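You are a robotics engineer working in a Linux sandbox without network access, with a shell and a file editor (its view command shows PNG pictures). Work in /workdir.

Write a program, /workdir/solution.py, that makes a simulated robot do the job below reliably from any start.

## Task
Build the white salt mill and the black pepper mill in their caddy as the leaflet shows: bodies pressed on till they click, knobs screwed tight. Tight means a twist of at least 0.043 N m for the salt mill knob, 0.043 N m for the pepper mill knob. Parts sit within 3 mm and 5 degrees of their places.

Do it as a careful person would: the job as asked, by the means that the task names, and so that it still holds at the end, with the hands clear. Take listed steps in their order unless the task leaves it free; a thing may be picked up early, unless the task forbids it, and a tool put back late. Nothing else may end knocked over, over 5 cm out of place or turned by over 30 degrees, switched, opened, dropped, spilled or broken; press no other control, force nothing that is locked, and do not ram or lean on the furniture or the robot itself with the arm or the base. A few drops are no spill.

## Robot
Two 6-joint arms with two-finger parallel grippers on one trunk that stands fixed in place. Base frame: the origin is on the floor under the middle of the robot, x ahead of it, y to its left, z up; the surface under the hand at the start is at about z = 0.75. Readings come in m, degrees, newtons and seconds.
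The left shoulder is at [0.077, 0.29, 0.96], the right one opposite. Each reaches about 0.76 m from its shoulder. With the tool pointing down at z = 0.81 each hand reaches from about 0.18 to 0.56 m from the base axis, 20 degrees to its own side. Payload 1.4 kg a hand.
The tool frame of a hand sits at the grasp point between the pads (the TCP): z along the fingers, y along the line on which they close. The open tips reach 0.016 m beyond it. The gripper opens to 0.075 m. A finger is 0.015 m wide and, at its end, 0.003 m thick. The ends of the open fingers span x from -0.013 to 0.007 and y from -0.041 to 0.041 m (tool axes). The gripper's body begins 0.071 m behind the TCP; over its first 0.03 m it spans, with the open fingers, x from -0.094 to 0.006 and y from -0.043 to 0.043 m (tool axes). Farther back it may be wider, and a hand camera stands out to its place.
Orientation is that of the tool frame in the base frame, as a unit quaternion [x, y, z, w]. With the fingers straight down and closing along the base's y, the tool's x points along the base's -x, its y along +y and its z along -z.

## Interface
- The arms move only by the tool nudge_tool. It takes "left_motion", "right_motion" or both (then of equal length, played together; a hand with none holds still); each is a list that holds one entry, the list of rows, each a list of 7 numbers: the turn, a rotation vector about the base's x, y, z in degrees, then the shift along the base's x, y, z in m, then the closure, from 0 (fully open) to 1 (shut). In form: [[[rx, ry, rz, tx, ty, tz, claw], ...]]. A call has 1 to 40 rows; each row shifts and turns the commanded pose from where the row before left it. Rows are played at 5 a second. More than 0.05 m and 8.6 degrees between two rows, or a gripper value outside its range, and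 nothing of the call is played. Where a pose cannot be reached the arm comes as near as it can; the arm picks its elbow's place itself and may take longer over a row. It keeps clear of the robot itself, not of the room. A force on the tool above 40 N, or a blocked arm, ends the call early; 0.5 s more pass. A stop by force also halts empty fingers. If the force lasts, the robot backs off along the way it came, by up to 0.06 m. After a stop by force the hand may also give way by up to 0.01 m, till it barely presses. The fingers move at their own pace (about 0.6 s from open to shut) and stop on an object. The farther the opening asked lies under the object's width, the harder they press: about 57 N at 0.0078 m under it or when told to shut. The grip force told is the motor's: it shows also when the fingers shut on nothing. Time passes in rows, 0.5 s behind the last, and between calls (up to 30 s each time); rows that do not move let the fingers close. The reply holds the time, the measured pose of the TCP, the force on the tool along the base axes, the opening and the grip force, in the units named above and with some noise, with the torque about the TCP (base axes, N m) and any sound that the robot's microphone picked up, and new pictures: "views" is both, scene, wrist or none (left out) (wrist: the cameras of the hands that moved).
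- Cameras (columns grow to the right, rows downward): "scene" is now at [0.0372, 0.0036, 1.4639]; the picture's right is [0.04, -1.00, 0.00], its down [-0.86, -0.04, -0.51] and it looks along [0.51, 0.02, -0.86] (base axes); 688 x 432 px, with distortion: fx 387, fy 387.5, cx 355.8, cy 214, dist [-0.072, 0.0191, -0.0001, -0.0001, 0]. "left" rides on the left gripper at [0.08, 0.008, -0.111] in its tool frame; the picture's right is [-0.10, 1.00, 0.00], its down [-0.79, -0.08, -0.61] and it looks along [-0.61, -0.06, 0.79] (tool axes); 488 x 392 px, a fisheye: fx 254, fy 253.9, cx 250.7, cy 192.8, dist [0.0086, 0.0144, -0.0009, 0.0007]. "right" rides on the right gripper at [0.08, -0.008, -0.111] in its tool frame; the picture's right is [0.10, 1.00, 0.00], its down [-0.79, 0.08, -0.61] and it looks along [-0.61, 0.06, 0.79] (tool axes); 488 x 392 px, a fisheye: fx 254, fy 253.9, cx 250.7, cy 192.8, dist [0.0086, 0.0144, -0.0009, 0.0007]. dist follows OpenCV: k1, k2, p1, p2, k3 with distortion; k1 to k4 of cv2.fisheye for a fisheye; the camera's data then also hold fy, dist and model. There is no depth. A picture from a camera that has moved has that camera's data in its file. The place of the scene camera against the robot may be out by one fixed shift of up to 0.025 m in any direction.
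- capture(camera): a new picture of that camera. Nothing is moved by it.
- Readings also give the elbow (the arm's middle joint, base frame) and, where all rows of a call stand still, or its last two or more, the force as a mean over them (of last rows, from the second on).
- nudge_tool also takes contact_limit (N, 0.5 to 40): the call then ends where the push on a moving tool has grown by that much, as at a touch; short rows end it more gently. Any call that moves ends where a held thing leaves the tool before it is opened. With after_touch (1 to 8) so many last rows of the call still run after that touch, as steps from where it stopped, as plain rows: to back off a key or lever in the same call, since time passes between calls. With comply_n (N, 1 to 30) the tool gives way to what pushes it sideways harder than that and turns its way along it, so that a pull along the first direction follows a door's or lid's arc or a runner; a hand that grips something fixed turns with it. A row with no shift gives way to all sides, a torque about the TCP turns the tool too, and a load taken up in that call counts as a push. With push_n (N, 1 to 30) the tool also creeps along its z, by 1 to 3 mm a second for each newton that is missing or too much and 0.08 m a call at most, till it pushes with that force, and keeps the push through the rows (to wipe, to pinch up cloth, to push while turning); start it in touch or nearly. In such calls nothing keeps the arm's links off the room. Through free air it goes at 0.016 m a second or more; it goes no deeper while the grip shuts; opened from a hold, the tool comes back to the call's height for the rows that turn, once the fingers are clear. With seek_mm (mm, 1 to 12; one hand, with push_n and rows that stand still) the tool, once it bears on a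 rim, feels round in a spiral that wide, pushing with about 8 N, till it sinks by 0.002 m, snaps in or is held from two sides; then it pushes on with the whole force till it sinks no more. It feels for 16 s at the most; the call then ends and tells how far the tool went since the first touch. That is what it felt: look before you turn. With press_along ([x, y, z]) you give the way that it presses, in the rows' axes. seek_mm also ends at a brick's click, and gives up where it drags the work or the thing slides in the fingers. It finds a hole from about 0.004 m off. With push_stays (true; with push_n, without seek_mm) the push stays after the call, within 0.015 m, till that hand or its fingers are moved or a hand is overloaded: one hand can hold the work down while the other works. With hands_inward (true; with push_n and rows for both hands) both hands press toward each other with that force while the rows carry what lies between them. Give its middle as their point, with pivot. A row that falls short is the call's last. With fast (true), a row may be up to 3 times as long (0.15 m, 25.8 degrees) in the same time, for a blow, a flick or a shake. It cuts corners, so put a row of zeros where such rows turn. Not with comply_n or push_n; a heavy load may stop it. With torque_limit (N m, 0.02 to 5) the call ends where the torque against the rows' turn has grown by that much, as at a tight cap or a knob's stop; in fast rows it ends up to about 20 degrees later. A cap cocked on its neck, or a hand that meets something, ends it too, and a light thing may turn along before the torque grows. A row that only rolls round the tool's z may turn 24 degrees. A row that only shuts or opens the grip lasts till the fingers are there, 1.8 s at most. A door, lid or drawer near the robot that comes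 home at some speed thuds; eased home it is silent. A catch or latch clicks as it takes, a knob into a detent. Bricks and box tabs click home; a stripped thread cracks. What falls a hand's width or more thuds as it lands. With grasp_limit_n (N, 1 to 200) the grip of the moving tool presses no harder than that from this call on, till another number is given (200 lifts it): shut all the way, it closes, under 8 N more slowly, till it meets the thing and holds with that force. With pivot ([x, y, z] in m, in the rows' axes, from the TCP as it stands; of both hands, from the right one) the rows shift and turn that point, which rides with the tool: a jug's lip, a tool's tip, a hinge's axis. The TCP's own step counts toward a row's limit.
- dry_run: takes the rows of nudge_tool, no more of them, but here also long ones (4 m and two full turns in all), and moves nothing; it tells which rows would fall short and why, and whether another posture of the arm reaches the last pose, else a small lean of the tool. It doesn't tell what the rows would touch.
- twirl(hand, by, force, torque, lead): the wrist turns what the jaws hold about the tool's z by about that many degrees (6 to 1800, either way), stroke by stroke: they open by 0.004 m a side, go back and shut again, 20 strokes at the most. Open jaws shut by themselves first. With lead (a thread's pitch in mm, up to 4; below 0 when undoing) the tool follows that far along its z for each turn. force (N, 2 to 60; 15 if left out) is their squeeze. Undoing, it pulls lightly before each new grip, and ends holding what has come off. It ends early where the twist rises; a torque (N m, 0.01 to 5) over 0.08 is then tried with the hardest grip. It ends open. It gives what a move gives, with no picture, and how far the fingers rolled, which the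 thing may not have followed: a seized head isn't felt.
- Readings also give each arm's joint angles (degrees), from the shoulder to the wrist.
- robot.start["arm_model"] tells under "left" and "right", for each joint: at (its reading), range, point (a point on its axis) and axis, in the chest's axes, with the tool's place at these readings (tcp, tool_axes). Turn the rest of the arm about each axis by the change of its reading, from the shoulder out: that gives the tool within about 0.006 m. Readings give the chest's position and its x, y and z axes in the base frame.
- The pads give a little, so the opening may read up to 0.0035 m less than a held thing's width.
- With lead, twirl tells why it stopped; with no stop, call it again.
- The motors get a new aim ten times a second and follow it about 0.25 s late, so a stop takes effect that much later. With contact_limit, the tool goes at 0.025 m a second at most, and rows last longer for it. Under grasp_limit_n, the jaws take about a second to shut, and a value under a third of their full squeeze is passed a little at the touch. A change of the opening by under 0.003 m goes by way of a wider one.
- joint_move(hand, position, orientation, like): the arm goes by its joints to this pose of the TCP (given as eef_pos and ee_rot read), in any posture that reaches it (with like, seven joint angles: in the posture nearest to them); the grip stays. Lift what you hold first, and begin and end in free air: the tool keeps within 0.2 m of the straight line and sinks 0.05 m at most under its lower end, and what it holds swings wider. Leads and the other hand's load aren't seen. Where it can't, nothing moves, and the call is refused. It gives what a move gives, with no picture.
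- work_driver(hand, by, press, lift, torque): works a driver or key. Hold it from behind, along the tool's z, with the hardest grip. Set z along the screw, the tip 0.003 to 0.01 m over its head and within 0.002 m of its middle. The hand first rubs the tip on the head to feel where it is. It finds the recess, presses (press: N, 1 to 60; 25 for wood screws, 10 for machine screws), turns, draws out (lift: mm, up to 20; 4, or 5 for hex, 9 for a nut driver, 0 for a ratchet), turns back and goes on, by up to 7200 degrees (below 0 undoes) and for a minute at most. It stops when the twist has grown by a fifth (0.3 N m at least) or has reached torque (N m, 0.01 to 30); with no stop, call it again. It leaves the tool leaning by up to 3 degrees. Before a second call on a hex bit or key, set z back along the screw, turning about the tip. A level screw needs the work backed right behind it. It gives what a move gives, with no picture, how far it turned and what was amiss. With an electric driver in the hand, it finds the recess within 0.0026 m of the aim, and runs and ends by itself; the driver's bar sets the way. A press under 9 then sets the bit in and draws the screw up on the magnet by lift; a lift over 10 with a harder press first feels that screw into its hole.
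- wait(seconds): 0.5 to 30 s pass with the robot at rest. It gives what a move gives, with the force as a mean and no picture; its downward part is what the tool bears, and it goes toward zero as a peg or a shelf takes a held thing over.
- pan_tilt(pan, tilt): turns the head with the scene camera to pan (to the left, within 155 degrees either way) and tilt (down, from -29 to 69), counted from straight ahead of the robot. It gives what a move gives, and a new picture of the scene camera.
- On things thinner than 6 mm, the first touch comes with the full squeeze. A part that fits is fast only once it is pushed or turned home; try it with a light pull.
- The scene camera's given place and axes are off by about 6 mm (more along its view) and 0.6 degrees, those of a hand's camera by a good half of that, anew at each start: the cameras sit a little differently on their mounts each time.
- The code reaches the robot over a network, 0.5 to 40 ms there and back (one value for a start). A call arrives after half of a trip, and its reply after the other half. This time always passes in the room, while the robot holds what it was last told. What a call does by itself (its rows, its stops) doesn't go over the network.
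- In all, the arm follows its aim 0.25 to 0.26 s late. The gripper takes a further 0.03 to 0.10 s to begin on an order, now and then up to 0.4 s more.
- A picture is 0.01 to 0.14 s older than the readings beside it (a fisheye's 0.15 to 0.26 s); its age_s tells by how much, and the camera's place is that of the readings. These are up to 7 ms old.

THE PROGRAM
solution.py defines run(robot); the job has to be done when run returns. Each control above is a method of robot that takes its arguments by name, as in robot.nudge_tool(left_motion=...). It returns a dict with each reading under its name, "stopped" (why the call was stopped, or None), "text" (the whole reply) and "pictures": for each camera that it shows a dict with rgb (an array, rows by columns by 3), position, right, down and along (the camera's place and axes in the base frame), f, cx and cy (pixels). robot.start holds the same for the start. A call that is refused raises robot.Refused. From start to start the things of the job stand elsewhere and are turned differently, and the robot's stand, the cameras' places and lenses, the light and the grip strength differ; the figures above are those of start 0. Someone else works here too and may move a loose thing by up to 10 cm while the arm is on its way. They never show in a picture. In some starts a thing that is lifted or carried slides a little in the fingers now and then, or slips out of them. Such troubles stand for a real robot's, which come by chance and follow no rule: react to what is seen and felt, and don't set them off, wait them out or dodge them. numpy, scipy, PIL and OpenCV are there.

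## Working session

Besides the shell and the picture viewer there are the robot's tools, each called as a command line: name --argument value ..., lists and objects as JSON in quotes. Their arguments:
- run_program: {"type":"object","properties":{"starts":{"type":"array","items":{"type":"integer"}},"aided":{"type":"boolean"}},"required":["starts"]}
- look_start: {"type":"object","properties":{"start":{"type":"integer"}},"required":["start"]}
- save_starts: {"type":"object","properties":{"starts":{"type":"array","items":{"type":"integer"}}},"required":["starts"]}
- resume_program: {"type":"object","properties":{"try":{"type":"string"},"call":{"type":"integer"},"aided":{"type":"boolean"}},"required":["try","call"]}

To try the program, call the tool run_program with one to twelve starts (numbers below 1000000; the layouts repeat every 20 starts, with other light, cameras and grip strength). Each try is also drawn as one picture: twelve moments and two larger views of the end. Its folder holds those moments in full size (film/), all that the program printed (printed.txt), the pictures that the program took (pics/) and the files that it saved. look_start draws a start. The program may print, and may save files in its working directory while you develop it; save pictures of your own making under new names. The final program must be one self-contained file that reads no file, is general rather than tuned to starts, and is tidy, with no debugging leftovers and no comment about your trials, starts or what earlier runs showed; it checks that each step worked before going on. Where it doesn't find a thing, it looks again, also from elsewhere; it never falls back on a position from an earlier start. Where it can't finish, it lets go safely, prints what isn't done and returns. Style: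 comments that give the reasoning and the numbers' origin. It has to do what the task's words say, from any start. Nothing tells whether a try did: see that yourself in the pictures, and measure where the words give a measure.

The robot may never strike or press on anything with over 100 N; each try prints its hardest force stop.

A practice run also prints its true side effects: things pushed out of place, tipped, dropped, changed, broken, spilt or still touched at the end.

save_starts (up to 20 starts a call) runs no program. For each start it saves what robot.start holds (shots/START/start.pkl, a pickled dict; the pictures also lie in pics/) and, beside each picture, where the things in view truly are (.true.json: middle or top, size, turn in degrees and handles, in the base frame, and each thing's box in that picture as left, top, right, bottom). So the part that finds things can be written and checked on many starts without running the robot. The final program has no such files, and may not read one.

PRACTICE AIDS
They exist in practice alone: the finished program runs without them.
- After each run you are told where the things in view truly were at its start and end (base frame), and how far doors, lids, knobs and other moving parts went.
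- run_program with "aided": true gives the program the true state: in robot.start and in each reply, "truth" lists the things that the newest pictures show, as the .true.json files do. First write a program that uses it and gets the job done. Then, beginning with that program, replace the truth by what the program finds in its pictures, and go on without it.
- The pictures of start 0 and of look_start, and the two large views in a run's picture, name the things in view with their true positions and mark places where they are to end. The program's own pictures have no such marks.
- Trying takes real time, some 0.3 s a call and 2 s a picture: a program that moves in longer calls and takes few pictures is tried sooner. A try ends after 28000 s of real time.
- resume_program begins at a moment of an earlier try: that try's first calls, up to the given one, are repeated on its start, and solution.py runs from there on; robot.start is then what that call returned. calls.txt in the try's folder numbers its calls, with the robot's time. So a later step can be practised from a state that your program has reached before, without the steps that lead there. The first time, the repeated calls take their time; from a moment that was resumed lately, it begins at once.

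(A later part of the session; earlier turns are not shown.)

```bash
cd /workdir; cat src/p0* src/p1_kin.py src/p2_shapes.py
```

```text
import cv2
import numpy as np
from scipy.interpolate import PchipInterpolator
from scipy.spatial.transform import Rotation

MM, DEG = 0.001, np.pi / 180
UP = np.array([0.0, 0.0, 1.0])
TABLE = 0.75
SIDE = {"left": 1.0, "right": -1.0}


# ---------------------------------------------------------------- geometry

def unit(v):
    return v / np.maximum(np.linalg.norm(v, axis=-1, keepdims=True), 1e-12)


def skew(v):
    return np.array([[0, -v[2], v[1]], [v[2], 0, -v[0]], [-v[1], v[0], 0]])


def turn(vector):
    """Rotation matrix of a rotation vector."""
    return cv2.Rodrigues(np.array(vector, float))[0]


def turn_vector(R):
    return Rotation.from_matrix(R).as_rotvec()


def turn_onto(a, b):
    """The least rotation that lays the unit vector a on b."""
    axis = np.cross(a, b)
    return turn(unit(axis) * np.arctan2(np.linalg.norm(axis), a @ b))


def rx(a):
    return turn([a, 0, 0])


def ry(a):
    return turn([0, a, 0])


def rz(a):
    return turn([0, 0, a])


def wrap(angle, period=2 * np.pi):
    return (angle + period / 2) % period - period / 2


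# ---------------------------------------------------------------- the arm's chain

# Link lengths and joint ranges are those of robot.start["arm_model"]. Joint vectors here hold
# the six moving joints: swing, shoulder, elbow, wrist pitch, wrist yaw and roll.
UPPER_ARM, FOREARM, WRIST, HAND, CRANK = 0.264, (0.245, 0.06), 0.074, 0.1663, 0.044
LOWEST = np.array([-148, -88, -88, -178, -88, -118]) * DEG
HIGHEST = np.array([148, 118, 85, -2, 88, 118]) * DEG
DOWN = np.diag([-1.0, 1.0, -1.0])


def shoulder(side):
    return np.array([0.06, 0.3 * side, 0.96])


def attitude(heading, lean):
    """Tool axes with the fingers down, their tips swung toward the heading by lean."""
    return rz(heading) @ ry(-lean) @ DOWN


def forward(side, q):
    """TCP, tool axes, and a point on and the direction of each joint's axis."""
    swing = rz(q[0])
    upper, fore, wrist = (swing @ ry(a) for a in np.cumsum(q[1:4]))
    hand = wrist @ rx(q[4])
    links = [shoulder(side), swing[:, 0] * 0.02, upper[:, 2] * UPPER_ARM,
             fore @ [FOREARM[0], 0, FOREARM[1]], -wrist[:, 2] * WRIST, np.zeros(3)]
    points = np.cumsum(links, axis=0)
    axes = np.array([UP, swing[:, 1], swing[:, 1], swing[:, 1], wrist[:, 0], hand[:, 2]])
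    R = hand @ rz(q[5]) @ DOWN
    return points[5] + R @ [CRANK, 0, HAND], R, points, axes


def inverse(side, p, R):
    """Joint angles (elbow up) for a pose, or for arrays of poses; NaN beyond reach."""
    w = p - CRANK * R[..., 0] - HAND * R[..., 2] - shoulder(side)
    swing = np.arctan2(w[..., 1], w[..., 0])
    c, s = np.cos(swing)[..., None], np.sin(swing)[..., None]
    M = R @ DOWN
    ahead, across = c * M[..., 0, :] + s * M[..., 1, :], c * M[..., 1, :] - s * M[..., 0, :]
    pitch = np.arctan2(ahead[..., 2], M[..., 2, 2])
    u = np.hypot(w[..., 0], w[..., 1]) - 0.02 + WRIST * np.sin(pitch)
    v = w[..., 2] + WRIST * np.cos(pitch)
    fore = np.hypot(*FOREARM)
    c = (u * u + v * v - UPPER_ARM ** 2 - fore ** 2) / (2 * UPPER_ARM * fore)
    bend = np.arccos(np.where(np.abs(c) < 1, c, np.nan))
    lift = np.arctan2(u, v) - np.arctan2(fore * np.sin(bend), UPPER_ARM + fore * c)
    elbow = bend - np.arctan2(*FOREARM)
    return np.stack([swing, lift, elbow, pitch - lift - elbow, -np.arcsin(np.clip(across[..., 2], -1, 1)),
                     np.arctan2(across[..., 0], across[..., 1])], axis=-1)


def leeway(q):
    """How far the joints are from their stops; a nearly straight elbow counts as a stop."""
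    room = np.minimum(q - np.maximum(LOWEST, [-9, -9, -66 * DEG, -9, -9, -9]), HIGHEST - q).min(axis=-1)
    return np.nan_to_num(room, nan=-1.0)


def weight_torques(p, R, points, axes):
    """Torque of gravity on each joint (N m), with rough link masses: only its trend matters."""
    middles = np.array([*((points[1:4] + points[2:5]) / 2), points[4] + R @ [0, 0, 0.03],
                        points[4] + R @ [0.01, 0, 0.08]])
    pull = -9.81 * np.array([1.4, 1.0, 0.45, 0.35, 0.7])[:, None] * UP
    moments = np.einsum("jkx,jx->jk", np.cross(middles - points[:, None], pull), axes)
    return np.triu(moments, -1).sum(axis=1)


# ---------------------------------------------------------------- shapes

ANGLES = np.linspace(0, 2 * np.pi, 128, endpoint=False)
OUTWARD = np.c_[np.cos(ANGLES), np.sin(ANGLES), 0 * ANGLES]
ROUND = np.cross(UP, OUTWARD)


def circle(radius, z, centre=(0, 0), hole=False):
    """Rows of edge points: place, direction along the edge, direction out of the material."""
    return np.c_[OUTWARD * radius + [*centre, z], ROUND, -OUTWARD if hole else OUTWARD]


def line(a, b, out):
    n = max(2, int(np.linalg.norm(b - a) / MM))
    return np.c_[a + (b - a) * ((np.arange(n) + 0.5) / n)[:, None], np.tile(np.r_[unit(b - a), out], (n, 1))]


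class Turned:
    """A turned part, from (radius, height) points in mm: smooth walls, sharp rims and its bore."""

    def __init__(self, walls, rims=(), holes=(), bore=((0, 0),)):
        self.walls = []
        for wall in walls:
            wall = np.array(wall) * MM
            along = np.r_[0, np.cumsum(np.linalg.norm(np.diff(wall, axis=0), axis=1))]
            curve = PchipInterpolator(along, wall)
            s = np.linspace(0, along[-1], max(3, int(along[-1] / (0.7 * MM))))
            self.walls.append(np.c_[curve(s), unit(curve(s, 1))[:, ::-1] * [1, -1]])
        self.profile, self.bore = np.vstack(self.walls)[:, :2], np.array(bore) * MM
        self.radius, self.height = self.profile.max(axis=0)
        self.rims = [circle(r * MM, z * MM) for r, z in rims] + [circle(r * MM, z * MM, hole=True) for r, z in holes]

    def radius_at(self, z):
        return np.interp(z, self.profile[:, 1], self.profile[:, 0])

    def inside(self, X, skin=0.2 * MM):
        r, z = np.hypot(X[..., 0], X[..., 1]), X[..., 2]
        bore = np.interp(z, self.bore[:, 1], self.bore[:, 0])
        return (z > skin) & (z < self.height - skin) & (r < self.radius_at(z) - skin) & (r > bore + skin)

    def edges(self, eye):
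        """The rims, and the points where the line of sight from eye grazes a wall."""
        rows = list(self.rims)
        far, bearing = np.hypot(eye[0], eye[1]) + 1e-9, np.arctan2(eye[1], eye[0])
        for wall in self.walls:
            graze = wall[:, 0] - wall[:, 3] * (eye[2] - wall[:, 1]) / np.maximum(wall[:, 2], 1e-3)
            seen = np.abs(graze) < far
            spread = np.arccos(graze[seen] / far)
            gap = far * np.cos(ANGLES - bearing)[:, None] - graze
            j, i = np.nonzero(gap[:, :-1] * gap[:, 1:] < 0)
            share = (gap[j, i] / (gap[j, i] - gap[j, i + 1]))[:, None]
            w = np.vstack([wall[seen], wall[seen], wall[i] * (1 - share) + wall[i + 1] * share])
            a = np.r_[bearing + spread, bearing - spread, ANGLES[j]]
            out = np.c_[np.cos(a), np.sin(a), 0 * a]
            X, normal = out * w[:, :1] + UP * w[:, 1:2], out * w[:, 2:3] + UP * w[:, 3:4]
            rows.append(np.c_[X, unit(np.cross(normal, eye - X)), normal])
        return np.vstack(rows)


class Slab:
    """A block with round wells, in mm."""

    def __init__(self, size, wells=(), well_radius=0, well_depth=0):
        self.half, self.height = np.array(size[:2]) * MM / 2, size[2] * MM
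        self.radius = np.hypot(*self.half)
        self.wells = np.reshape(wells, (-1, 2)) * MM
        self.well_radius, self.floor = well_radius * MM, self.height - well_depth * MM
        corners = [np.r_[self.half * k, 0] for k in ((1, 1), (-1, 1), (-1, -1), (1, -1))]
        top, rows = UP * self.height, []
        for a, b in zip(corners, corners[1:] + corners[:1]):
            rows += [line(a, b, unit(a + b)), line(a + top, b + top, unit(a + b)), line(a, a + top, unit(a))]
        self.rows = np.vstack(rows + [circle(self.well_radius, self.height, w, hole=True) for w in self.wells])

    def inside(self, X, skin=0.2 * MM):
        solid = (np.abs(X[..., :2]) < self.half - skin).all(-1) & (X[..., 2] > skin) & (X[..., 2] < self.height - skin)
        for well in self.wells:
            solid &= (np.linalg.norm(X[..., :2] - well, axis=-1) > self.well_radius + skin) | (X[..., 2] < self.floor)
        return solid

    def edges(self, eye):
        return self.rows


SHAPES = {
    "foot": Turned([[(26, 0), (26, 11)], [(19, 11), (19, 19)]], [(26, 0), (26, 11), (19, 19)], [(15, 19)],
                   [(0, 3), (15, 3.1)]),
    "ring": Turned([[(14.3, 0), (14.3, 4)], [(18.5, 4), (18.5, 14)]], [(14.3, 0), (18.5, 4), (18.5, 14)], [(11, 14)], [(11, 0)]),
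    "knob": Turned([[(9.8, 0), (9.8, 12), (8.5, 15), (4, 17)]], [(9.8, 0)]),
    "spring": Turned([[(6.5, 0), (6.5, 16)]], [(6.5, 0), (6.5, 16)]),
    "head": Turned([[(13.2, 0), (13.2, 6)], [(22, 6), (24, 9)], [(24, 9), (23.7, 15), (21.5, 23), (17, 29), (12, 32.5), (7, 34)]], [(13.2, 0), (22, 6)]),
    "body": Turned([[(26, 0), (26, 10), (25, 18), (21, 36), (19, 52), (20, 70), (22, 88)]], [(26, 0), (22, 88)], [(14, 88)],
                   [(14, 0)]),
    "shaft": Turned([[(3, 0), (3, 10)], [(11, 10), (7, 24)], [(3, 24), (3, 122)], [(2.5, 122), (2.5, 134)]],
                    [(11, 10), (2.5, 134)]),
    "caddy": Slab((168, 84, 18), [(-42, 4), (42, 4)], 27, 7.5),
    "holder": Slab((110, 48, 12)),
}

# A finger's outline as its own camera sees it, from the back edge round the tip to the outer
# edge: tool x, distance outward from the pad, tool z, in mm.
FINGER = np.array([(-32.3, 0, -21.6), (-6.5, 0, 14.1), (5.5, 0, 14.7), (6.8, 2.2, 13.6), (7.5, 6.6, -14.3),
                   (9.6, 20.6, -53.8)]) * MM
FINGER_ROOT = np.array([(-60, 0, -62), (10, 0, -66), (10, 23, -64), (10, 23, -72), (-60, 23, -72)]) * MM


def finger_points(outline, opening, side):
    return (outline + [0, opening / 2, 0]) * [1, side, 1]


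class Fingers:
    """The edges of both fingers in the tool frame."""

    def __init__(self, opening):
        rows = []
        for side in (-1, 1):
            corners = finger_points(FINGER, opening, side)
            rows += [line(a, b, unit(a + b - 2 * corners.mean(axis=0))) for a, b in zip(corners, corners[1:])]
        self.rows = np.vstack(rows)

    def edges(self, eye):
        return self.rows


def hand_cloud(opening):
    """Points on the hand's surface in the tool frame: fingers, body, motor and camera."""
    def box(x0, x1, y0, y1, z0, z1, gap):
        X = np.stack(np.meshgrid(*(np.linspace(a, b, int((b - a) / gap) + 2)
                                   for a, b in ((x0, x1), (y0, y1), (z0, z1)))), axis=-1).reshape(-1, 3)
        return X[((X == X.min(axis=0)) | (X == X.max(axis=0))).any(axis=1)]

    finger = []
    for z in (15, 9, 2, -6, -14, -24, -34, -44, -54, -64, -74):
        back, thick = np.interp(-z, (-15, 74), (-7, -70)), np.interp(-z, (-15, 14, 54, 74), (3, 7, 21, 23))
        finger.append(box(back, 8, 0, thick, z, z, 11))
    finger = np.unique(np.vstack(finger), axis=0) * MM
    rest = np.vstack([box(-94, 8, -43, 43, -101, -71, 13), box(-74, -14, -30, 30, -205, -110, 22),
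                      box(66, 96, -22, 22, -135, -102, 16), box(10, 66, -8, 8, -150, -120, 20)]) * MM
    return np.vstack([finger_points(finger, opening, -1), finger_points(finger, opening, 1), rest])
cat: 'src/p0*': No such file or directory
```

```bash
cd /workdir; cat src/p3_view.py
```

```text
# ---------------------------------------------------------------- what is believed

class Belief:
    """A Kalman filter's state: small corrections to every uncertain quantity, and their covariance."""

    def __init__(self):
        self.x, self.P = np.zeros(0), np.zeros((0, 0))

    def add(self, spread):
        n = len(spread)
        self.x, self.P = np.pad(self.x, (0, n)), np.pad(self.P, (0, n))
        block = slice(len(self.x) - n, len(self.x))
        self.forget(block, spread)
        return block

    def forget(self, block, spread):
        self.x[block] = self.P[block, :] = self.P[:, block] = 0
        self.loosen(block, spread)

    def loosen(self, block, spread):
        self.P[block, block] += np.diag(np.square(spread))

    def fade(self, block, kept, spread):
        self.x[block] *= kept
        self.P[block, :] *= kept
        self.P[:, block] *= kept
        self.loosen(block, spread * np.sqrt(1 - kept ** 2))


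def spread(shift, tilt):
    """Standard deviations of a pose, from mm and degrees (one number or three of each)."""
    return np.r_[np.ones(3) * shift * MM, np.ones(3) * tilt * DEG]


class Frame:
    """An uncertain pose that rides on a parent frame, or on the room where that is None."""

    def __init__(self, belief, parent=None, p=np.zeros(3), R=np.eye(3), doubt=np.zeros(6)):
        self.belief, self.block = belief, belief.add(doubt)
        self.parent, self.p, self.R = parent, np.array(p, float), R

    def attach(self, parent, p, R, doubt):
        self.parent, self.p, self.R = parent, np.array(p, float), R
        self.belief.forget(self.block, doubt)

    def local(self):
        x = self.belief.x[self.block]
        return self.p + x[:3], turn(x[3:]) @ self.R

    def pose(self):
        p, R = self.local()
        if self.parent is None:
            return p, R
        origin, axes = self.parent.pose()
        return origin + axes @ p, axes @ R

    def twists(self):
        """The frame's shift and turn about the room's origin for a unit of each state."""
        if self.parent is None:
            G, axes = np.zeros((6, len(self.belief.x))), np.eye(3)
        else:
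            G, axes = self.parent.twists(), self.parent.pose()[1]
        G[:, self.block] = np.block([[axes, skew(self.pose()[0]) @ axes], [0 * axes, axes]])
        return G


class Thing(Frame):
    def __init__(self, belief, kind, mill=None):
        super().__init__(belief)
        self.kind, self.mill, self.shape = kind, mill, SHAPES.get(kind)
        self.name = f"{mill} {kind}" if mill else kind
        self.known = False

    def attach(self, parent, p, R, doubt):
        super().attach(parent, p, R, doubt)
        self.known = True


# ---------------------------------------------------------------- pictures

class View:
    """A picture with its lens; the camera's pose is a Frame, so it follows the belief."""

    def __init__(self, picture, camera):
        self.camera, self.fisheye = camera, picture["model"] == "fisheye"
        self.K = np.array([[picture["f"], 0, picture["cx"]], [0, picture["fy"], picture["cy"]], [0, 0, 1.0]])
        self.dist = np.array(picture["dist"], float)
        self.rgb = picture["rgb"]
        self.image = cv2.GaussianBlur(self.rgb.astype(np.float32), (0, 0), 0.6)
        self.height, self.width = self.rgb.shape[:2]
        self.free = np.pad(np.ones((self.height - 8, self.width - 8), np.uint8), 4)
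        if self.fisheye:
            v, u = np.ogrid[:self.height, :self.width]
            self.free[np.hypot(u - self.K[0, 2], v - self.K[1, 2]) > 1.06 * self.K[0, 0]] = 0
        self.responses = {}
        self.refresh()

    def refresh(self):
        self.p, self.R = self.camera.pose()

    def project(self, X):
        c, k = (np.reshape(X, (-1, 3)) - self.p) @ self.R, self.dist
        if self.fisheye:
            r = np.hypot(c[:, 0], c[:, 1]) + 1e-12
            angle = np.arctan2(r, c[:, 2])
            scale = angle * np.polyval([*k[::-1], 1], np.minimum(angle, 1.4) ** 2) / r
            x, y = c[:, 0] * scale, c[:, 1] * scale
        else:
            x, y = c[:, :2].T / np.maximum(c[:, 2], 0.01)
            r2 = np.minimum(x * x + y * y, 2.5)
            scale = np.polyval([k[4], k[1], k[0], 1], r2)
            x, y = (x * scale + 2 * k[2] * x * y + k[3] * (r2 + 2 * x * x),
                    y * scale + 2 * k[3] * x * y + k[2] * (r2 + 2 * y * y))
        return np.c_[self.K[0, 0] * x + self.K[0, 2], self.K[1, 1] * y + self.K[1, 2]]

    def rays(self, uv):
        undistort = cv2.fisheye.undistortPoints if self.fisheye else cv2.undistortPoints
        xy = undistort(np.array(uv, float).reshape(-1, 1, 2), self.K, self.dist).reshape(-1, 2)
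        return unit(np.c_[xy, np.ones(len(xy))] @ self.R.T)

    def on_plane(self, uv, z):
        d = self.rays(uv)
        return self.p + d * ((z - self.p[2]) / np.minimum(d[:, 2], -1e-3))[:, None]

    def flow(self, X):
        """Pixels moved for a unit twist of the points: an array points x 2 x 6."""
        uv = self.project(X)
        g = np.stack([self.project(X + step) - uv for step in np.eye(3) * 1e-5], axis=2) * 1e5
        return np.concatenate([g, np.cross(X[:, None], g)], axis=2)

    def at(self, image, uv):
        u = np.clip(uv[..., 0] + 0.5, 0, self.width - 1).astype(int)
        return image[np.clip(uv[..., 1] + 0.5, 0, self.height - 1).astype(int), u]

    def sample(self, uv):
        uv = uv.astype(np.float32)
        return cv2.remap(self.image, uv[..., 0], uv[..., 1], cv2.INTER_CUBIC, borderMode=cv2.BORDER_REPLICATE)

    def cover(self, X, margin):
        """Mark the outline of the points X, and margin pixels round it, as not to be used."""
        hull = cv2.convexHull(np.clip(self.project(X), -4000, 4000).round().astype(np.int32))
        cv2.fillConvexPoly(self.free, hull, 0)
        cv2.polylines(self.free, [hull], True, 0, 2 * margin + 1)

    def response(self, slack):
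        """For eight directions, how clearly an edge runs that way within slack pixels."""
        if slack not in self.responses:
            gx, gy = (cv2.Sobel(self.image, -1, k, 1 - k, scale=1 / 8) for k in (1, 0))
            xx, xy, yy = ((a * b).sum(axis=2) for a, b in ((gx, gx), (gx, gy), (gy, gy)))
            disc = cv2.getStructuringElement(cv2.MORPH_ELLIPSE, (2 * slack + 1,) * 2)
            maps = []
            for a in np.arange(8) * np.pi / 8:
                c, s = float(np.cos(a)), float(np.sin(a))
                share = (xx * c * c + 2 * xy * c * s + yy * s * s) / (xx + yy + 8.0 ** 2)
                maps.append(cv2.GaussianBlur(cv2.dilate(share * share * self.free, disc), (0, 0), 0.3 + slack / 2))
            self.responses[slack] = np.stack(maps)
        return self.responses[slack]

    def edge_score(self, uv, normals, slack):
        """The response at outline points; points that can't be seen get a middling value."""
        u = np.clip(uv[..., 0] + 0.5, 0, self.width - 1).astype(np.int32)
        v = np.clip(uv[..., 1] + 0.5, 0, self.height - 1).astype(np.int32)
        way = np.round(np.arctan2(normals[:, 1], normals[:, 0]) * 8 / np.pi).astype(int) % 8
        return np.where(self.free[v, u], self.response(slack)[way, v, u], 0.2)

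    def steps(self, uv, normals, reach):
        """Offset along the normals to the most likely colour step, and that step's strength."""
        s = np.arange(-np.ceil(2 * reach) - 3, np.ceil(2 * reach) + 4) / 2
        colours = self.sample(uv[:, None] + s[:, None] * normals[:, None])
        slope = np.linalg.norm(colours[:, 2:] - colours[:, :-2], axis=2)
        s, middle = s[2:-2], slope[:, 1:-1]
        peak = (middle >= slope[:, :-2]) & (middle > slope[:, 2:])
        merit = peak * np.sqrt(middle) * np.exp(-0.5 * (s / (0.8 * reach)) ** 2)
        i, j = np.arange(len(uv)), merit.argmax(axis=1)
        a, b, c = slope[i, j], slope[i, j + 1], slope[i, j + 2]
        return s[j] + 0.25 * np.clip((a - c) / np.minimum(a - 2 * b + c, -1e-6), -1, 1), b * peak[i, j]


def hidden(X, eye, solids):
    """Which points lie behind one of the solids, given as (shape, place, axes)."""
    out = np.zeros(len(X), bool)
    far = np.linalg.norm(eye - X, axis=1)
    way = (eye - X) / far[:, None]
    for shape, p, R in solids:
        x, e = (X - p) @ R, way @ R
        a = e[:, 0] ** 2 + e[:, 1] ** 2 + 1e-12
        b = (x[:, 0] * e[:, 0] + x[:, 1] * e[:, 1]) / a
        half = np.sqrt(np.maximum(b * b - (x[:, 0] ** 2 + x[:, 1] ** 2 - shape.radius ** 2) / a, 0))
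        ends = np.sort(np.c_[-x[:, 2], shape.height - x[:, 2]] / (e[:, 2:] + 1e-9), axis=1)
        first = np.maximum(np.maximum(-b - half, ends[:, 0]), 0.5 * MM)
        last = np.minimum(np.minimum(half - b, ends[:, 1]), far)
        k = np.nonzero((last > first) & ~out)[0]
        if len(k):
            s = first[k, None] + (last - first)[k, None] * np.linspace(0, 1, 28) ** 1.5
            out[k] = shape.inside(x[k, None] + s[..., None] * e[k, None]).any(axis=1)
    return out


def outline(view, shape, p, R, solids, gap=2.0):
    """The visible edge points of a shape, about gap pixels apart: in its own frame, and their
    outward normals in the picture."""
    rows = shape.edges((view.p - p) @ R)
    X = rows[:, :3] @ R.T + p
    uv = view.project(X)
    k = np.nonzero(view.at(view.free, uv))[0]
    cell = np.floor(uv[k] / gap).astype(int)
    k = k[np.unique(cell[:, 0] * 4096 + cell[:, 1], return_index=True)[1]]
    if len(k):
        k = k[~hidden(X[k], view.p, solids)]
    along, out = (view.project(X[k] + rows[k, i:i + 3] @ R.T * 1e-5) - uv[k] for i in (3, 6))
    normals = unit(along[:, ::-1] * [-1, 1])
    return rows[k, :3], normals * np.where((normals * out).sum(axis=1) < 0, -1, 1)[:, None]


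class Trace:
    """One thing's outline in one picture, and what it tells about their relative pose."""

    # What the edges can't tell, in pixels: a shift common to all of them, and a swelling by
    # blur and shadow.
    SCATTER, COMMON = 0.6, np.array([0.15, 0.15, 0.3])

    def __init__(self, view, thing, solids):
        self.view, self.thing = view, thing
        self.points, self.normals = outline(view, thing.shape, *thing.pose(), solids)
        self.support = 0.0

    def linearise(self):
        p, R = self.thing.pose()
        X = self.points @ R.T + p
        self.uv, self.flow = self.view.project(X), self.view.flow(X)
        self.G = self.thing.twists() - self.view.camera.twists()
        self.J = np.einsum("ni,nij->nj", self.normals, self.flow)

    def doubt(self):
        """How many pixels the outline may lie from where it is expected."""
        C = self.G @ self.thing.belief.P @ self.G.T
        return np.sqrt(np.einsum("nij,jk,nik->n", self.flow, C, self.flow).mean())

    def measure(self, reach):
        self.reach = reach
        self.offsets, strength = self.view.steps(self.uv, self.normals, reach)
        self.clear = np.minimum(strength / 14, 1) ** 2
        self.swell = 0.0

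    def equations(self, change):
        """Rows A, y with A @ (change of the state) = y up to unit noise; stray edges count less."""
        miss = self.offsets - self.J @ (self.G @ change) - self.swell
        self.support = np.mean(np.sqrt(self.clear) * np.exp(-0.5 * (miss / 0.7) ** 2))
        scatter = self.SCATTER * max(1.0, self.reach / 2)
        weight = np.sqrt(self.clear / (1 + (miss / (0.3 * self.reach)) ** 2) ** 1.5) / scatter
        rows = np.c_[self.normals, np.ones(len(miss)), self.J, self.offsets] * weight[:, None]
        prior = np.pad(np.diag(1 / self.COMMON), ((0, 7), (0, 7)))
        T = np.linalg.qr(np.vstack([rows, prior]), mode="r")
        self.swell = np.linalg.solve(T[:3, :3], T[:3, 9] - T[:3, 3:9] @ (self.G @ change))[2]
        return T[3:9, 3:9] @ self.G, T[3:9, 9]


def search(belief, view, traces, rng, count=2500):
    """Move the state to where the outlines lie best on the picture's edges, by trying many
    draws from its uncertainty and then, ever more finely, round the best of them."""
    G = np.vstack([t.G for t in traces])
    values, vectors = np.linalg.eigh(G @ belief.P @ G.T)
    kept = values > 1e-12
    to_state = belief.P @ G.T @ vectors[:, kept] / np.sqrt(values[kept])
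    thin = max(1, sum(len(t.uv) for t in traces) // 250)
    uv, normals = (np.vstack([getattr(t, name)[::thin] for t in traces]) for name in ("uv", "normals"))
    moves = np.vstack([t.flow[::thin].reshape(-1, 6) @ t.G @ to_state for t in traces])
    _, sizes, modes = np.linalg.svd(moves / np.sqrt(len(uv)), full_matrices=False)
    modes, sizes = modes[sizes > 0.5], sizes[sizes > 0.5]
    moves = (moves @ modes.T).T.astype(np.float32)
    best, stride = np.zeros((1, len(sizes))), np.full(len(sizes), 1.3)
    for slack in (5, 3, 2, 1):
        if slack > 1 and sizes.max(initial=0) < 1.5 * slack:
            continue
        draws = best[rng.integers(len(best), size=count)] + stride * rng.standard_normal((count, len(sizes)))
        draws = np.vstack([best, draws])
        places = uv.astype(np.float32) + (draws.astype(np.float32) @ moves).reshape(len(draws), -1, 2)
        merit = view.edge_score(places, normals, slack).mean(axis=1) - 0.002 * (draws ** 2).sum(axis=1)
        best, stride = draws[np.argsort(-merit)[:12]], np.minimum(0.6 * slack / sizes, 0.5)
        count = 700
    belief.x += to_state @ modes.T @ best[0]
    view.refresh()


def settle(belief, view, traces, prior, reaches):
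    """Gauss-Newton steps of the state toward the edges, from the prior state; returns the
    covariance that would follow."""
    for reach in reaches:
        for trace in traces:
            trace.linearise()
            trace.measure(reach)
        change = np.zeros_like(prior)
        for _ in range(4):
            A, y = (np.concatenate(part) for part in zip(*(t.equations(change) for t in traces)))
            AP = A @ belief.P
            gain = np.linalg.solve(AP @ A.T + np.eye(len(y)), AP).T
            change = prior - belief.x + gain @ (y + A @ (belief.x - prior))
        belief.x += change
        view.refresh()
    P = belief.P - gain @ AP
    return (P + P.T) / 2
```

```bash
cd /workdir; cat src/p4_arm.py src/p5_world.py
```

```text
# ---------------------------------------------------------------- an arm

class Arm:
    """One arm: where its tool truly is, given the readings, and how to bring it somewhere.

    The readings come from the motors. The true pose differs by an offset of each joint, a sag
    in proportion to its load, its play, and the seat of the arm's base; all are states of the
    belief, learnt from the hand's pictures. "drift" takes up the rest near the present posture.
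    """

    # How far each joint trails its aim by friction.
    FRICTION = np.array([0.3, 0.75, 0.5, 0.5, 0.52, 0.4]) * DEG
    DRIFT = np.array([0.07, 0.08, 0.1, 0.12, 0.12, 0.12]) * DEG

    def __init__(self, belief, name, reply):
        self.belief, self.name, self.side = belief, name, SIDE[name]
        self.base = Frame(belief, None, shoulder(self.side), np.eye(3), spread(10, np.array([0.3, 1.0, 0.2])))
        self.offset = belief.add(np.full(6, 2.0 * DEG))
        self.sag = belief.add(np.array([0, 0.2, 0.2, 0.8, 0.8, 0.3]) * DEG)
        self.play = belief.add(np.array([0.25, 0.05, 0.05, 0.1, 0.15, 0.15]) * DEG)
        self.drift = belief.add(self.DRIFT)
        # The camera's given place, and the given doubt of it.
        self.camera = Frame(belief, self, [0.0804, 0.008 * self.side, -0.1113],
                            rz((90 + 5.6 * self.side) * DEG) @ rx(-37.74 * DEG), spread(3, 0.3))
        self.fingers = Thing(belief, "fingers")
        self.fingers.attach(self, np.zeros(3), np.eye(3), np.zeros(6))
        self.q, self.flank, self.closure = None, np.zeros(6), 0.0
        self.read(reply)
        self.aim = self.read_pose

    def read(self, reply):
        """Take the readings: the joint angles are given to 0.1 degrees, the TCP more finely."""
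        angles = np.array(reply[self.name + "_joint angles"])[[0, 1, 3, 4, 5, 6]]
        q = (angles - [0, 0, 90, 90, 90, 0]) * [-self.side, 1, 1, 1, self.side, self.side] * DEG
        self.read_pose = (np.array(reply[self.name + "_eef_pos"]),
                          Rotation.from_quat(reply[self.name + "_ee_rot"]).as_matrix())
        p, R, points, axes = forward(self.side, q)
        weights = 0.06 * DEG / spread(0.1, 0.05)
        J = np.c_[np.cross(axes, p - points), axes].T * weights[:, None]
        miss = np.r_[self.read_pose[0] - p, turn_vector(self.read_pose[1] @ R.T)] * weights
        q += np.linalg.solve(J.T @ J + np.eye(6), J.T @ miss)
        if self.q is not None:
            moved = q - self.q
            self.flank = np.clip(self.flank + moved / (0.3 * DEG) * (np.abs(moved) > 0.08 * DEG), -1, 1)
            self.belief.fade(self.drift, np.exp(-np.linalg.norm(moved) / 0.35 - 0.01), self.DRIFT)
        self.q, self.loads = q, weight_torques(*forward(self.side, q))
        self.opening = reply[self.name + "_grip_width"]
        self.force = np.array(reply.get(self.name + "_mean force", reply[self.name + "_force"]))
        self.moment = np.array(reply[self.name + "_moment"])

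    def bent(self, loads, flank):
        x = self.belief.x
        return x[self.offset] + x[self.sag] * loads + x[self.play] * flank + x[self.drift]

    def chain(self):
        p, R, points, axes = forward(self.side, self.q + self.bent(self.loads, self.flank))
        origin, seat = self.base.pose()
        root = shoulder(self.side)
        return origin + seat @ (p - root), seat @ R, origin + (points - root) @ seat.T, axes @ seat.T

    def pose(self):
        return self.chain()[:2]

    def twists(self):
        _, _, points, axes = self.chain()
        J, G = np.c_[np.cross(points, axes), axes].T, self.base.twists()
        G[:, self.offset] = G[:, self.drift] = J
        G[:, self.sag], G[:, self.play] = J * self.loads, J * self.flank
        return G

    def true_joints(self, p, R):
        origin, seat = self.base.pose()
        return inverse(self.side, (p - origin) @ seat + shoulder(self.side), seat.T @ R)

    def joints(self, p, R):
        """The readings at which the tool will truly have this pose."""
        true = self.true_joints(p, R)
        if np.isnan(true).any():
            return true
        q = true - self.bent(self.loads, self.flank)
        loads = weight_torques(*forward(self.side, q))
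        q = true - self.bent(loads, self.flank)
        # A joint that turns back first crosses its play.
        return true - self.bent(loads, np.clip(self.flank + (q - self.q) / (0.6 * DEG), -1, 1))

    def line(self, p, R, step=0.03):
        """Joint waypoints of the straight way from here to a pose."""
        p0, R0 = self.pose()
        swing = turn_vector(R @ R0.T)
        n = int(max(np.linalg.norm(p - p0) / step, np.linalg.norm(swing) / (6 * DEG))) + 1
        return [self.joints(p0 + (p - p0) * k / n, turn(swing * k / n) @ R0) for k in range(1, n + 1)]

    def rows(self, path, lead=True, closure=None):
        """Rows for nudge_tool through joint waypoints. Each moving joint is aimed beyond its
        waypoint by its friction; a joint that has nowhere to go is aimed where it stands."""
        self.closure = self.closure if closure is None else closure
        rows, last, way = [], self.q, np.zeros(6)
        aim = inverse(self.side, *self.aim)
        for q in path:
            moving = np.abs(q - last) > 0.07 * DEG
            way, last = np.where(moving, np.sign(q - last), way), np.where(moving, q, last)
            goal = np.clip(q + lead * way * self.FRICTION, LOWEST + 0.3 * DEG, HIGHEST - 0.3 * DEG)
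            for n in range(1, 200):
                poses = [self.aim] + [forward(self.side, aim + (goal - aim) * k / n)[:2] for k in range(1, n + 1)]
                steps = np.array([np.r_[turn_vector(b[1] @ a[1].T) / DEG, b[0] - a[0]]
                                  for a, b in zip(poses, poses[1:])])
                if (np.linalg.norm(steps.reshape(-1, 2, 3), axis=2) < [8.4, 0.048]).all():
                    break
            rows += [[*map(float, step), self.closure] for step in steps]
            aim, self.aim = goal, poses[-1]
        return rows

    def still(self, count):
        return [[0.0] * 6 + [self.closure]] * count

    def mask(self, view):
        """Leave the hand's own fingers, carriage and body out of its picture."""
        p, R = self.pose()
        for side in (-1, 1):
            corners = np.vstack([FINGER, FINGER_ROOT])
            view.cover(finger_points(corners, self.opening, side) @ R.T + p, 3)
        for y0, y1, x, z in ((-0.07, 0.07, 0.007, -0.069), (-0.04, 0.023, 0.009, -0.064)):
            ys = np.linspace(y0, y1, 9) if x < 0.01 else (np.linspace(y0, y1, 9) + self.opening / 2) * self.side
            view.cover(np.array([(x, y, depth) for y in ys for depth in (z, -0.16)]) @ R.T + p, 3)


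# ---------------------------------------------------------------- the robot and what it knows

class World:
    """The robot's calls, and the belief about arms, cameras and things that follows from them."""

    def __init__(self, robot):
        self.robot, self.reply = robot, robot.start
        self.rng = np.random.default_rng(0)
        self.belief = Belief()
        self.arms = {name: Arm(self.belief, name, robot.start) for name in SIDE}
        self.things = []

    def call(self, tool, **arguments):
        self.reply = reply = getattr(self.robot, tool)(**arguments)
        for arm in self.arms.values():
            arm.read(reply)
        return reply

    def play(self, arm, rows, **options):
        """Play rows; true if all of them were played."""
        for first in range(0, len(rows), 40):
            extra = options if first + 40 >= len(rows) else {k: v for k, v in options.items() if k != "views"}
            reply = self.call("nudge_tool", **{arm.name + "_motion": [rows[first:first + 40]]}, **extra)
            if reply["stopped"] or "out of reach" in reply["text"]:
                arm.aim = arm.read_pose
                return False
        return True

    def solids(self):
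        return [(t.shape, *t.pose()) for t in self.things if t.known]

    def take_in(self, view, things, solids):
        """Fit the things' outlines to a picture and learn from those that fit; returns how well
        each thing in view fits, from 0 to 1."""
        def traced():
            traces = [Trace(view, t, solids()) for t in things]
            traces = [t for t in traces if len(t.points) >= 10]
            for trace in traces:
                trace.linearise()
            return traces

        prior, traces = self.belief.x.copy(), traced()
        if traces and max(t.doubt() for t in traces) > 2:
            search(self.belief, view, traces, self.rng)
            traces = traced()
        if not traces:
            return {}
        settle(self.belief, view, traces, prior, (4, 2.5))
        traces = traced()
        if not traces:
            return {}
        P = settle(self.belief, view, traces, prior, (2, 1.5))
        good = [t for t in traces if t.support > 0.3]
        if not good:
            self.belief.x = prior
        else:
            self.belief.P = P if len(good) == len(traces) else settle(self.belief, view, good, prior, (1.5,))
        view.refresh()
        return {t.thing: t.support for t in traces}

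    def see(self, arm):
        """Learn from the hand's picture in the last reply."""
        view = View(self.reply["pictures"][arm.name], arm.camera)
        if arm.opening > 0.06 and not any(t.parent is arm for t in self.things):
            arm.fingers.shape = Fingers(arm.opening)
            self.take_in(view, [arm.fingers], list)
            view.responses.clear()
        arm.mask(view)
        self.view = view
        return self.take_in(view, [t for t in self.things if t.known], self.solids)
```

```bash
cd /workdir; cat dev/lib.py dev/expbase.py dev/exp2.py
```

```text
# loads the sources into this namespace, with dev helpers
import glob,pickle,time,sys,os
for _f in sorted(glob.glob('/workdir/src/p[0-9]*.py')): exec(compile(open(_f).read(),_f,'exec'))
np.set_printoptions(precision=2,suppress=True,linewidth=200)
def draw(view,things,solids,scale=2,mask=True):
    im=cv2.resize(view.rgb[...,::-1],None,fx=scale,fy=scale,interpolation=cv2.INTER_CUBIC)
    for t in things:
        p,R=t.pose()
        for q in view.project(outline(view,t.shape,p,R,solids,gap=max(.5,4/scale))[0]@R.T+p):
            x,y=np.round((q+.5)*scale-.5).astype(int);im[y,x]=(0,255,0)
    if mask:
        m=cv2.resize(view.free,None,fx=scale,fy=scale,interpolation=cv2.INTER_NEAREST);im[cv2.morphologyEx(m,cv2.MORPH_GRADIENT,np.ones((2,2)))>0]=(255,0,255)
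    return im
def grid(ims,c):
    ims=list(ims)+[ims[0]*0]*(-len(ims)%c)
    return np.vstack([np.hstack(ims[i:i+c]) for i in range(0,len(ims),c)])
class Fixed:
    def __init__(s,p,R,kind=None): s.pp=(p,R);s.shape=SHAPES.get(kind)
    def pose(s): return s.pp
def shot_view(sh):
    v=View(sh['pic'],Fixed(*sh['cam']));v.free=sh['free'];return v
def shot_things(sh): return {n:Fixed(*p,n.split()[-1]) for n,p in sh['things'].items()}
def shot_image(sh,scale=2,overlay=True):
    v=shot_view(sh);T=shot_things(sh).values()
    im=draw(v,T if overlay else [],[(t.shape,*t.pose()) for t in T],scale,mask=overlay);cv2.putText(im,str(sh['call']),(10,30),0,1,(0,255,255),2);return im

import pickle, time, base64, zlib
np.set_printoptions(precision=1,suppress=True,linewidth=200)
def _reg():
    import types,sys
    m=types.ModuleType(__name__);m.__dict__.update(globals());sys.modules[__name__]=m
class Lab(World):
    def __init__(s,robot):
        _reg();super().__init__(robot);s.log=[robot.start];s.calls=0;s.truth={};s.marks=[];s.shots=[]
        s.L,s.R=s.arms['left'],s.arms['right']
    def __getstate__(s): return {k:v for k,v in s.__dict__.items() if k not in('robot','log','view','reply','shots')}
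    def call(s,tool,**a):
        r=super().call(tool,**a);s.calls+=1;s.log.append(dict(r,tool=tool,args=a));s.note(r)
        extra=[l for l in r['text'].split('\n') if l and not l.startswith(('left_','right_','time','chest','head pan','left joints','right joints','pictures'))]
        if r['stopped'] or extra: print('   >>',s.calls,r['stopped'],extra)
        return r
    def note(s,r):
        for t in r.get('truth',[]):
            n=t['name']
            if n=='mill spring' and hasattr(s,'T'):
                n=min((k for k in s.T if 'spring' in k),key=lambda k:np.linalg.norm(s.T[k].pose()[0]-t['centre']))
            elif n=='mill spring': n=('salt' if t['centre'][1]>s.split else 'pepper')+' spring'
            elif n.split()[0] in('salt','pepper'): n=n.split()[0]+' '+n.split()[-1]
            elif n in('mill caddy','shaft holder'): n=n.split()[-1]
            else: continue
            s.truth[n]=dict(t,call=s.calls)
    def init_truth(s):
        s.T={}
        for n,t in s.truth.items():
            k=n.split()[-1];th=Thing(s.belief,k,n.split()[0] if ' ' in n else None)
            th.attach(None,[*t['centre'][:2],t['foot_top_z'][0]],rz(t['yaw']*DEG),spread(np.array([.6,.6,0]),np.array([0,0,.5 if k in('caddy','holder') else 0])))
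            s.things.append(th);s.T[n]=th
    def mark(s,name):
        print('MARK',name,s.calls,s.reply['time']);pickle.dump(s,open(f'state_{s.calls}.pkl','wb'))
    def save(s): pickle.dump(s.log,open('log.pkl','wb'));pickle.dump(s.shots,open('shots.pkl','wb'))
    def look(s,a,rows=(),tell=()):
        s.play(a,list(rows)+a.still(2),views='wrist');p0,R0=a.pose();sup=s.see(a);p1,R1=a.pose()
        print(' look',s.calls,a.name,(p1-p0)*1000,turn_vector(R1@R0.T)/DEG,' '.join('%s:%d'%(t.name[:1]+t.kind[:2],v*100) for t,v in sup.items() if v<.45 or t in tell))
        s.shots.append(dict(call=s.calls,hand=a.name,pic=s.reply['pictures'][a.name],cam=a.camera.pose(),tool=a.pose(),opening=a.opening,things={t.name:t.pose() for t in s.things},truth=dict(s.truth),free=s.view.free))
        for t in tell: s.tell(t)
    def tell(s,t):
        p,R=t.pose();c=p+R[:,2]*t.shape.height/2;u=s.truth[t.name]
        print('   ',t.name,'est',c*1000,'tilt %.1f'%(np.arccos(min(1,R[2,2]))/DEG),'| true',np.array(u['centre'])*1000,u['tilt'],u['yaw'],'' if u['call']==s.calls else 'OLD')
    def jrows(s,a,q,**k): return a.rows([q],**k)
    def travel(s,a,p,R,closure=None,z=.97):
        p0,R0=a.pose();path=[]
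        def high(p,R):
            for h in np.arange(z,p[2],-.01):
                q=a.joints(np.r_[p[:2],h],R)
                if leeway(q)>2*DEG: return np.r_[p[:2],h]
            return p
        up=high(p0,R0);top=high(p,R)
        if up[2]>p0[2]+.005: path+=a.line(up,R0)
        if top[2]<z-.03:
            root=shoulder(a.side);v=top+unit((root-top)*[1,1,0])*.07;path.append(a.joints(high(v,R),R))
        n=int((top[2]-p[2])/.03)+1
        path+=[a.joints(top+(p-top)*k/n,R) for k in range(n+1)]
        assert not np.isnan(path).any(),'reach'
        return a.rows(path,closure=closure)
    def fine(s,a,goal,tol=.7*MM,tries=4,zt=1.5*MM):
        for i in range(tries+1):
            p,R=goal();e=a.pose()[0]-p
            if i==tries or (np.linalg.norm(e[:2])<tol and abs(e[2])<zt): break
            s.play(a,a.rows([a.joints(p,R)]))
        print('  fine',i,e*1000,turn_vector(a.pose()[1]@R.T)/DEG)
    def heading(s,a,p): d=p-shoulder(a.side);return np.arctan2(d[1],d[0])
    def pick(s,a,t,height,az,lean,force=15,spare=.02,shift=0):
        R=attitude(s.heading(a,t.pose()[0])+az*DEG,lean*DEG)
        g=lambda up=0:(t.pose()[0]+UP*(height+up)+R[:,0]*shift,R)
        width=2*t.shape.radius_at(height-.005);cl=float(np.clip(1-(width+spare)/.075,0,1))
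        s.look(a,s.travel(a,*g(.05 if t.kind!='body' else .04),closure=0.),[t])
        s.look(a,a.rows(a.line(*g(.006),step=.015),closure=cl),[t])
        s.play(a,a.rows(a.line(*g())));s.fine(a,g,tol=1.2*MM,tries=2,zt=1.2*MM)
        p,Rt=t.pose();a.closure=1.
        r=s.call('nudge_tool',**{a.name+'_motion':[a.still(4)]},grasp_limit_n=force)
        P,Rh=a.pose();l=(p-P)@Rh;Rl=Rh.T@Rt;ax=unit(Rl[:,2]*[1,0,1]);c=l+Rl[:,2]*height;Rl=turn_onto(Rl[:,2],ax)@Rl;l=c*[1,0,1]-ax*height
        print('  grip',t.name,a.opening,r[a.name+'_grasp_force'],'at',c*1000)
        t.attach(a,l,Rl,spread(np.array([1.5,.6,1.]),np.array([.6,1.2,.3])))
        s.look(a,a.rows(a.line(P+UP*.03,Rh,step=.01)),[t]);print('    in hand',(t.local()[0]+t.local()[1][:,2]*height)*1000,turn_vector(t.local()[1]@Rl.T)/DEG)
    def tool_for(s,a,t,p,R0):
        l,Rl=t.local();R=turn_onto(R0@Rl[:,2],UP)@R0;return p-R@l,R
    def release(s,a,t,width,parent=None,doubt=spread(1,1)):
        p,R=t.pose();a.closure=float(np.clip(1-width/.075,0,1));s.play(a,a.still(2));t.attach(None,p,R,doubt)
    def well(s,mill,z=0):
        p,R=s.T['caddy'].pose();sh=SHAPES['caddy'];return p+R@[*sh.wells[int(mill=='pepper')],sh.floor+z]
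    def park(s,a): s.play(a,s.travel(a,np.array([.2,.33*a.side,1.0]),attitude(0,0)))
    def begin(s):
        s.split=0.;s.note(s.robot.start)
        for a in(s.L,s.R): s.park(a)
        s.note(s.robot.capture(camera='scene'));s.calls+=1;print(len(s.truth),'things');s.init_truth()
        for a in(s.L,s.R):
            for p,az,lean in(((.40,.15,.98),0,10),((.38,.08,.95),50,0),((.5,.2,.95),-30,25)):
                p=np.array(p)*[1,a.side,1];s.look(a,a.rows([a.joints(p,attitude(s.heading(a,p)+az*DEG*a.side,lean*DEG))]))
            s.park(a)
def load(robot,blob):
    _reg();s=pickle.loads(zlib.decompress(base64.b64decode(blob)));s.robot=robot;s.reply=robot.start;s.log=[];s.shots=[]
    for t in s.things: t.shape=SHAPES[t.kind]
    return s
def run(robot):
    s=Lab(robot)
    try:
        s.begin();s.mark('begun');T=s.T
        for mill,a,off in(('pepper',s.R,0.),('salt',s.L,.002)):
            t=T[mill+' foot'];s.pick(a,t,.018,0,0)
            R0=attitude(s.heading(a,s.well(mill)),0);g=lambda up:(lambda:s.tool_for(a,t,s.well(mill,up)+[off,0,0],R0))
            s.look(a,s.travel(a,*g(.04)(),z=.92),[t,T['caddy']])
            s.look(a,a.rows(a.line(*g(.010)(),step=.01)),[t]);s.fine(a,g(.009))
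            s.look(a,[],[t])
            for up in(.006,.003,0,-.003):
                s.play(a,a.rows([a.joints(*g(up)())]));print('  down',up,(t.pose()[0]-s.well(mill))*1000,a.force)
            s.look(a,[],[t,T['caddy']])
            s.release(a,t,.075);s.look(a,a.rows(a.line(a.pose()[0]+UP*.04,a.pose()[1])),[t,T['caddy']])
            print('  well',s.well(mill)*1000);s.park(a);s.mark(mill+' foot')
        for mill,a in(('pepper',s.L),('salt',s.L)):
            t=T[mill+' shaft'];s.pick(a,t,.105,0,25,spare=.03)
            R0=attitude(s.heading(a,s.well(mill)),25*DEG);f=T[mill+' foot'];g=lambda up:(lambda:s.tool_for(a,t,f.pose()[0]+UP*up,R0))
            s.look(a,s.travel(a,*g(.045)(),z=.97),[t,f])
            s.look(a,a.rows(a.line(*g(.024)(),step=.01)),[t]);s.fine(a,g(.022))
            s.look(a,[],[t]);s.mark(mill+' shaft over')
            for up in(.018,.014,.010,.006,.002,-.002):
                s.play(a,a.rows([a.joints(*g(up)())]));print('  down',up,(t.pose()[0]-f.pose()[0])*1000,a.force)
            s.look(a,[],[t,f])
            s.release(a,t,.04,doubt=spread(2,2));s.look(a,[],[t,f]);s.look(a,a.rows(a.line(a.pose()[0]+UP*.05,a.pose()[1])),[t,f])
            s.park(a);s.mark(mill+' shaft')
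    finally: s.save()
```

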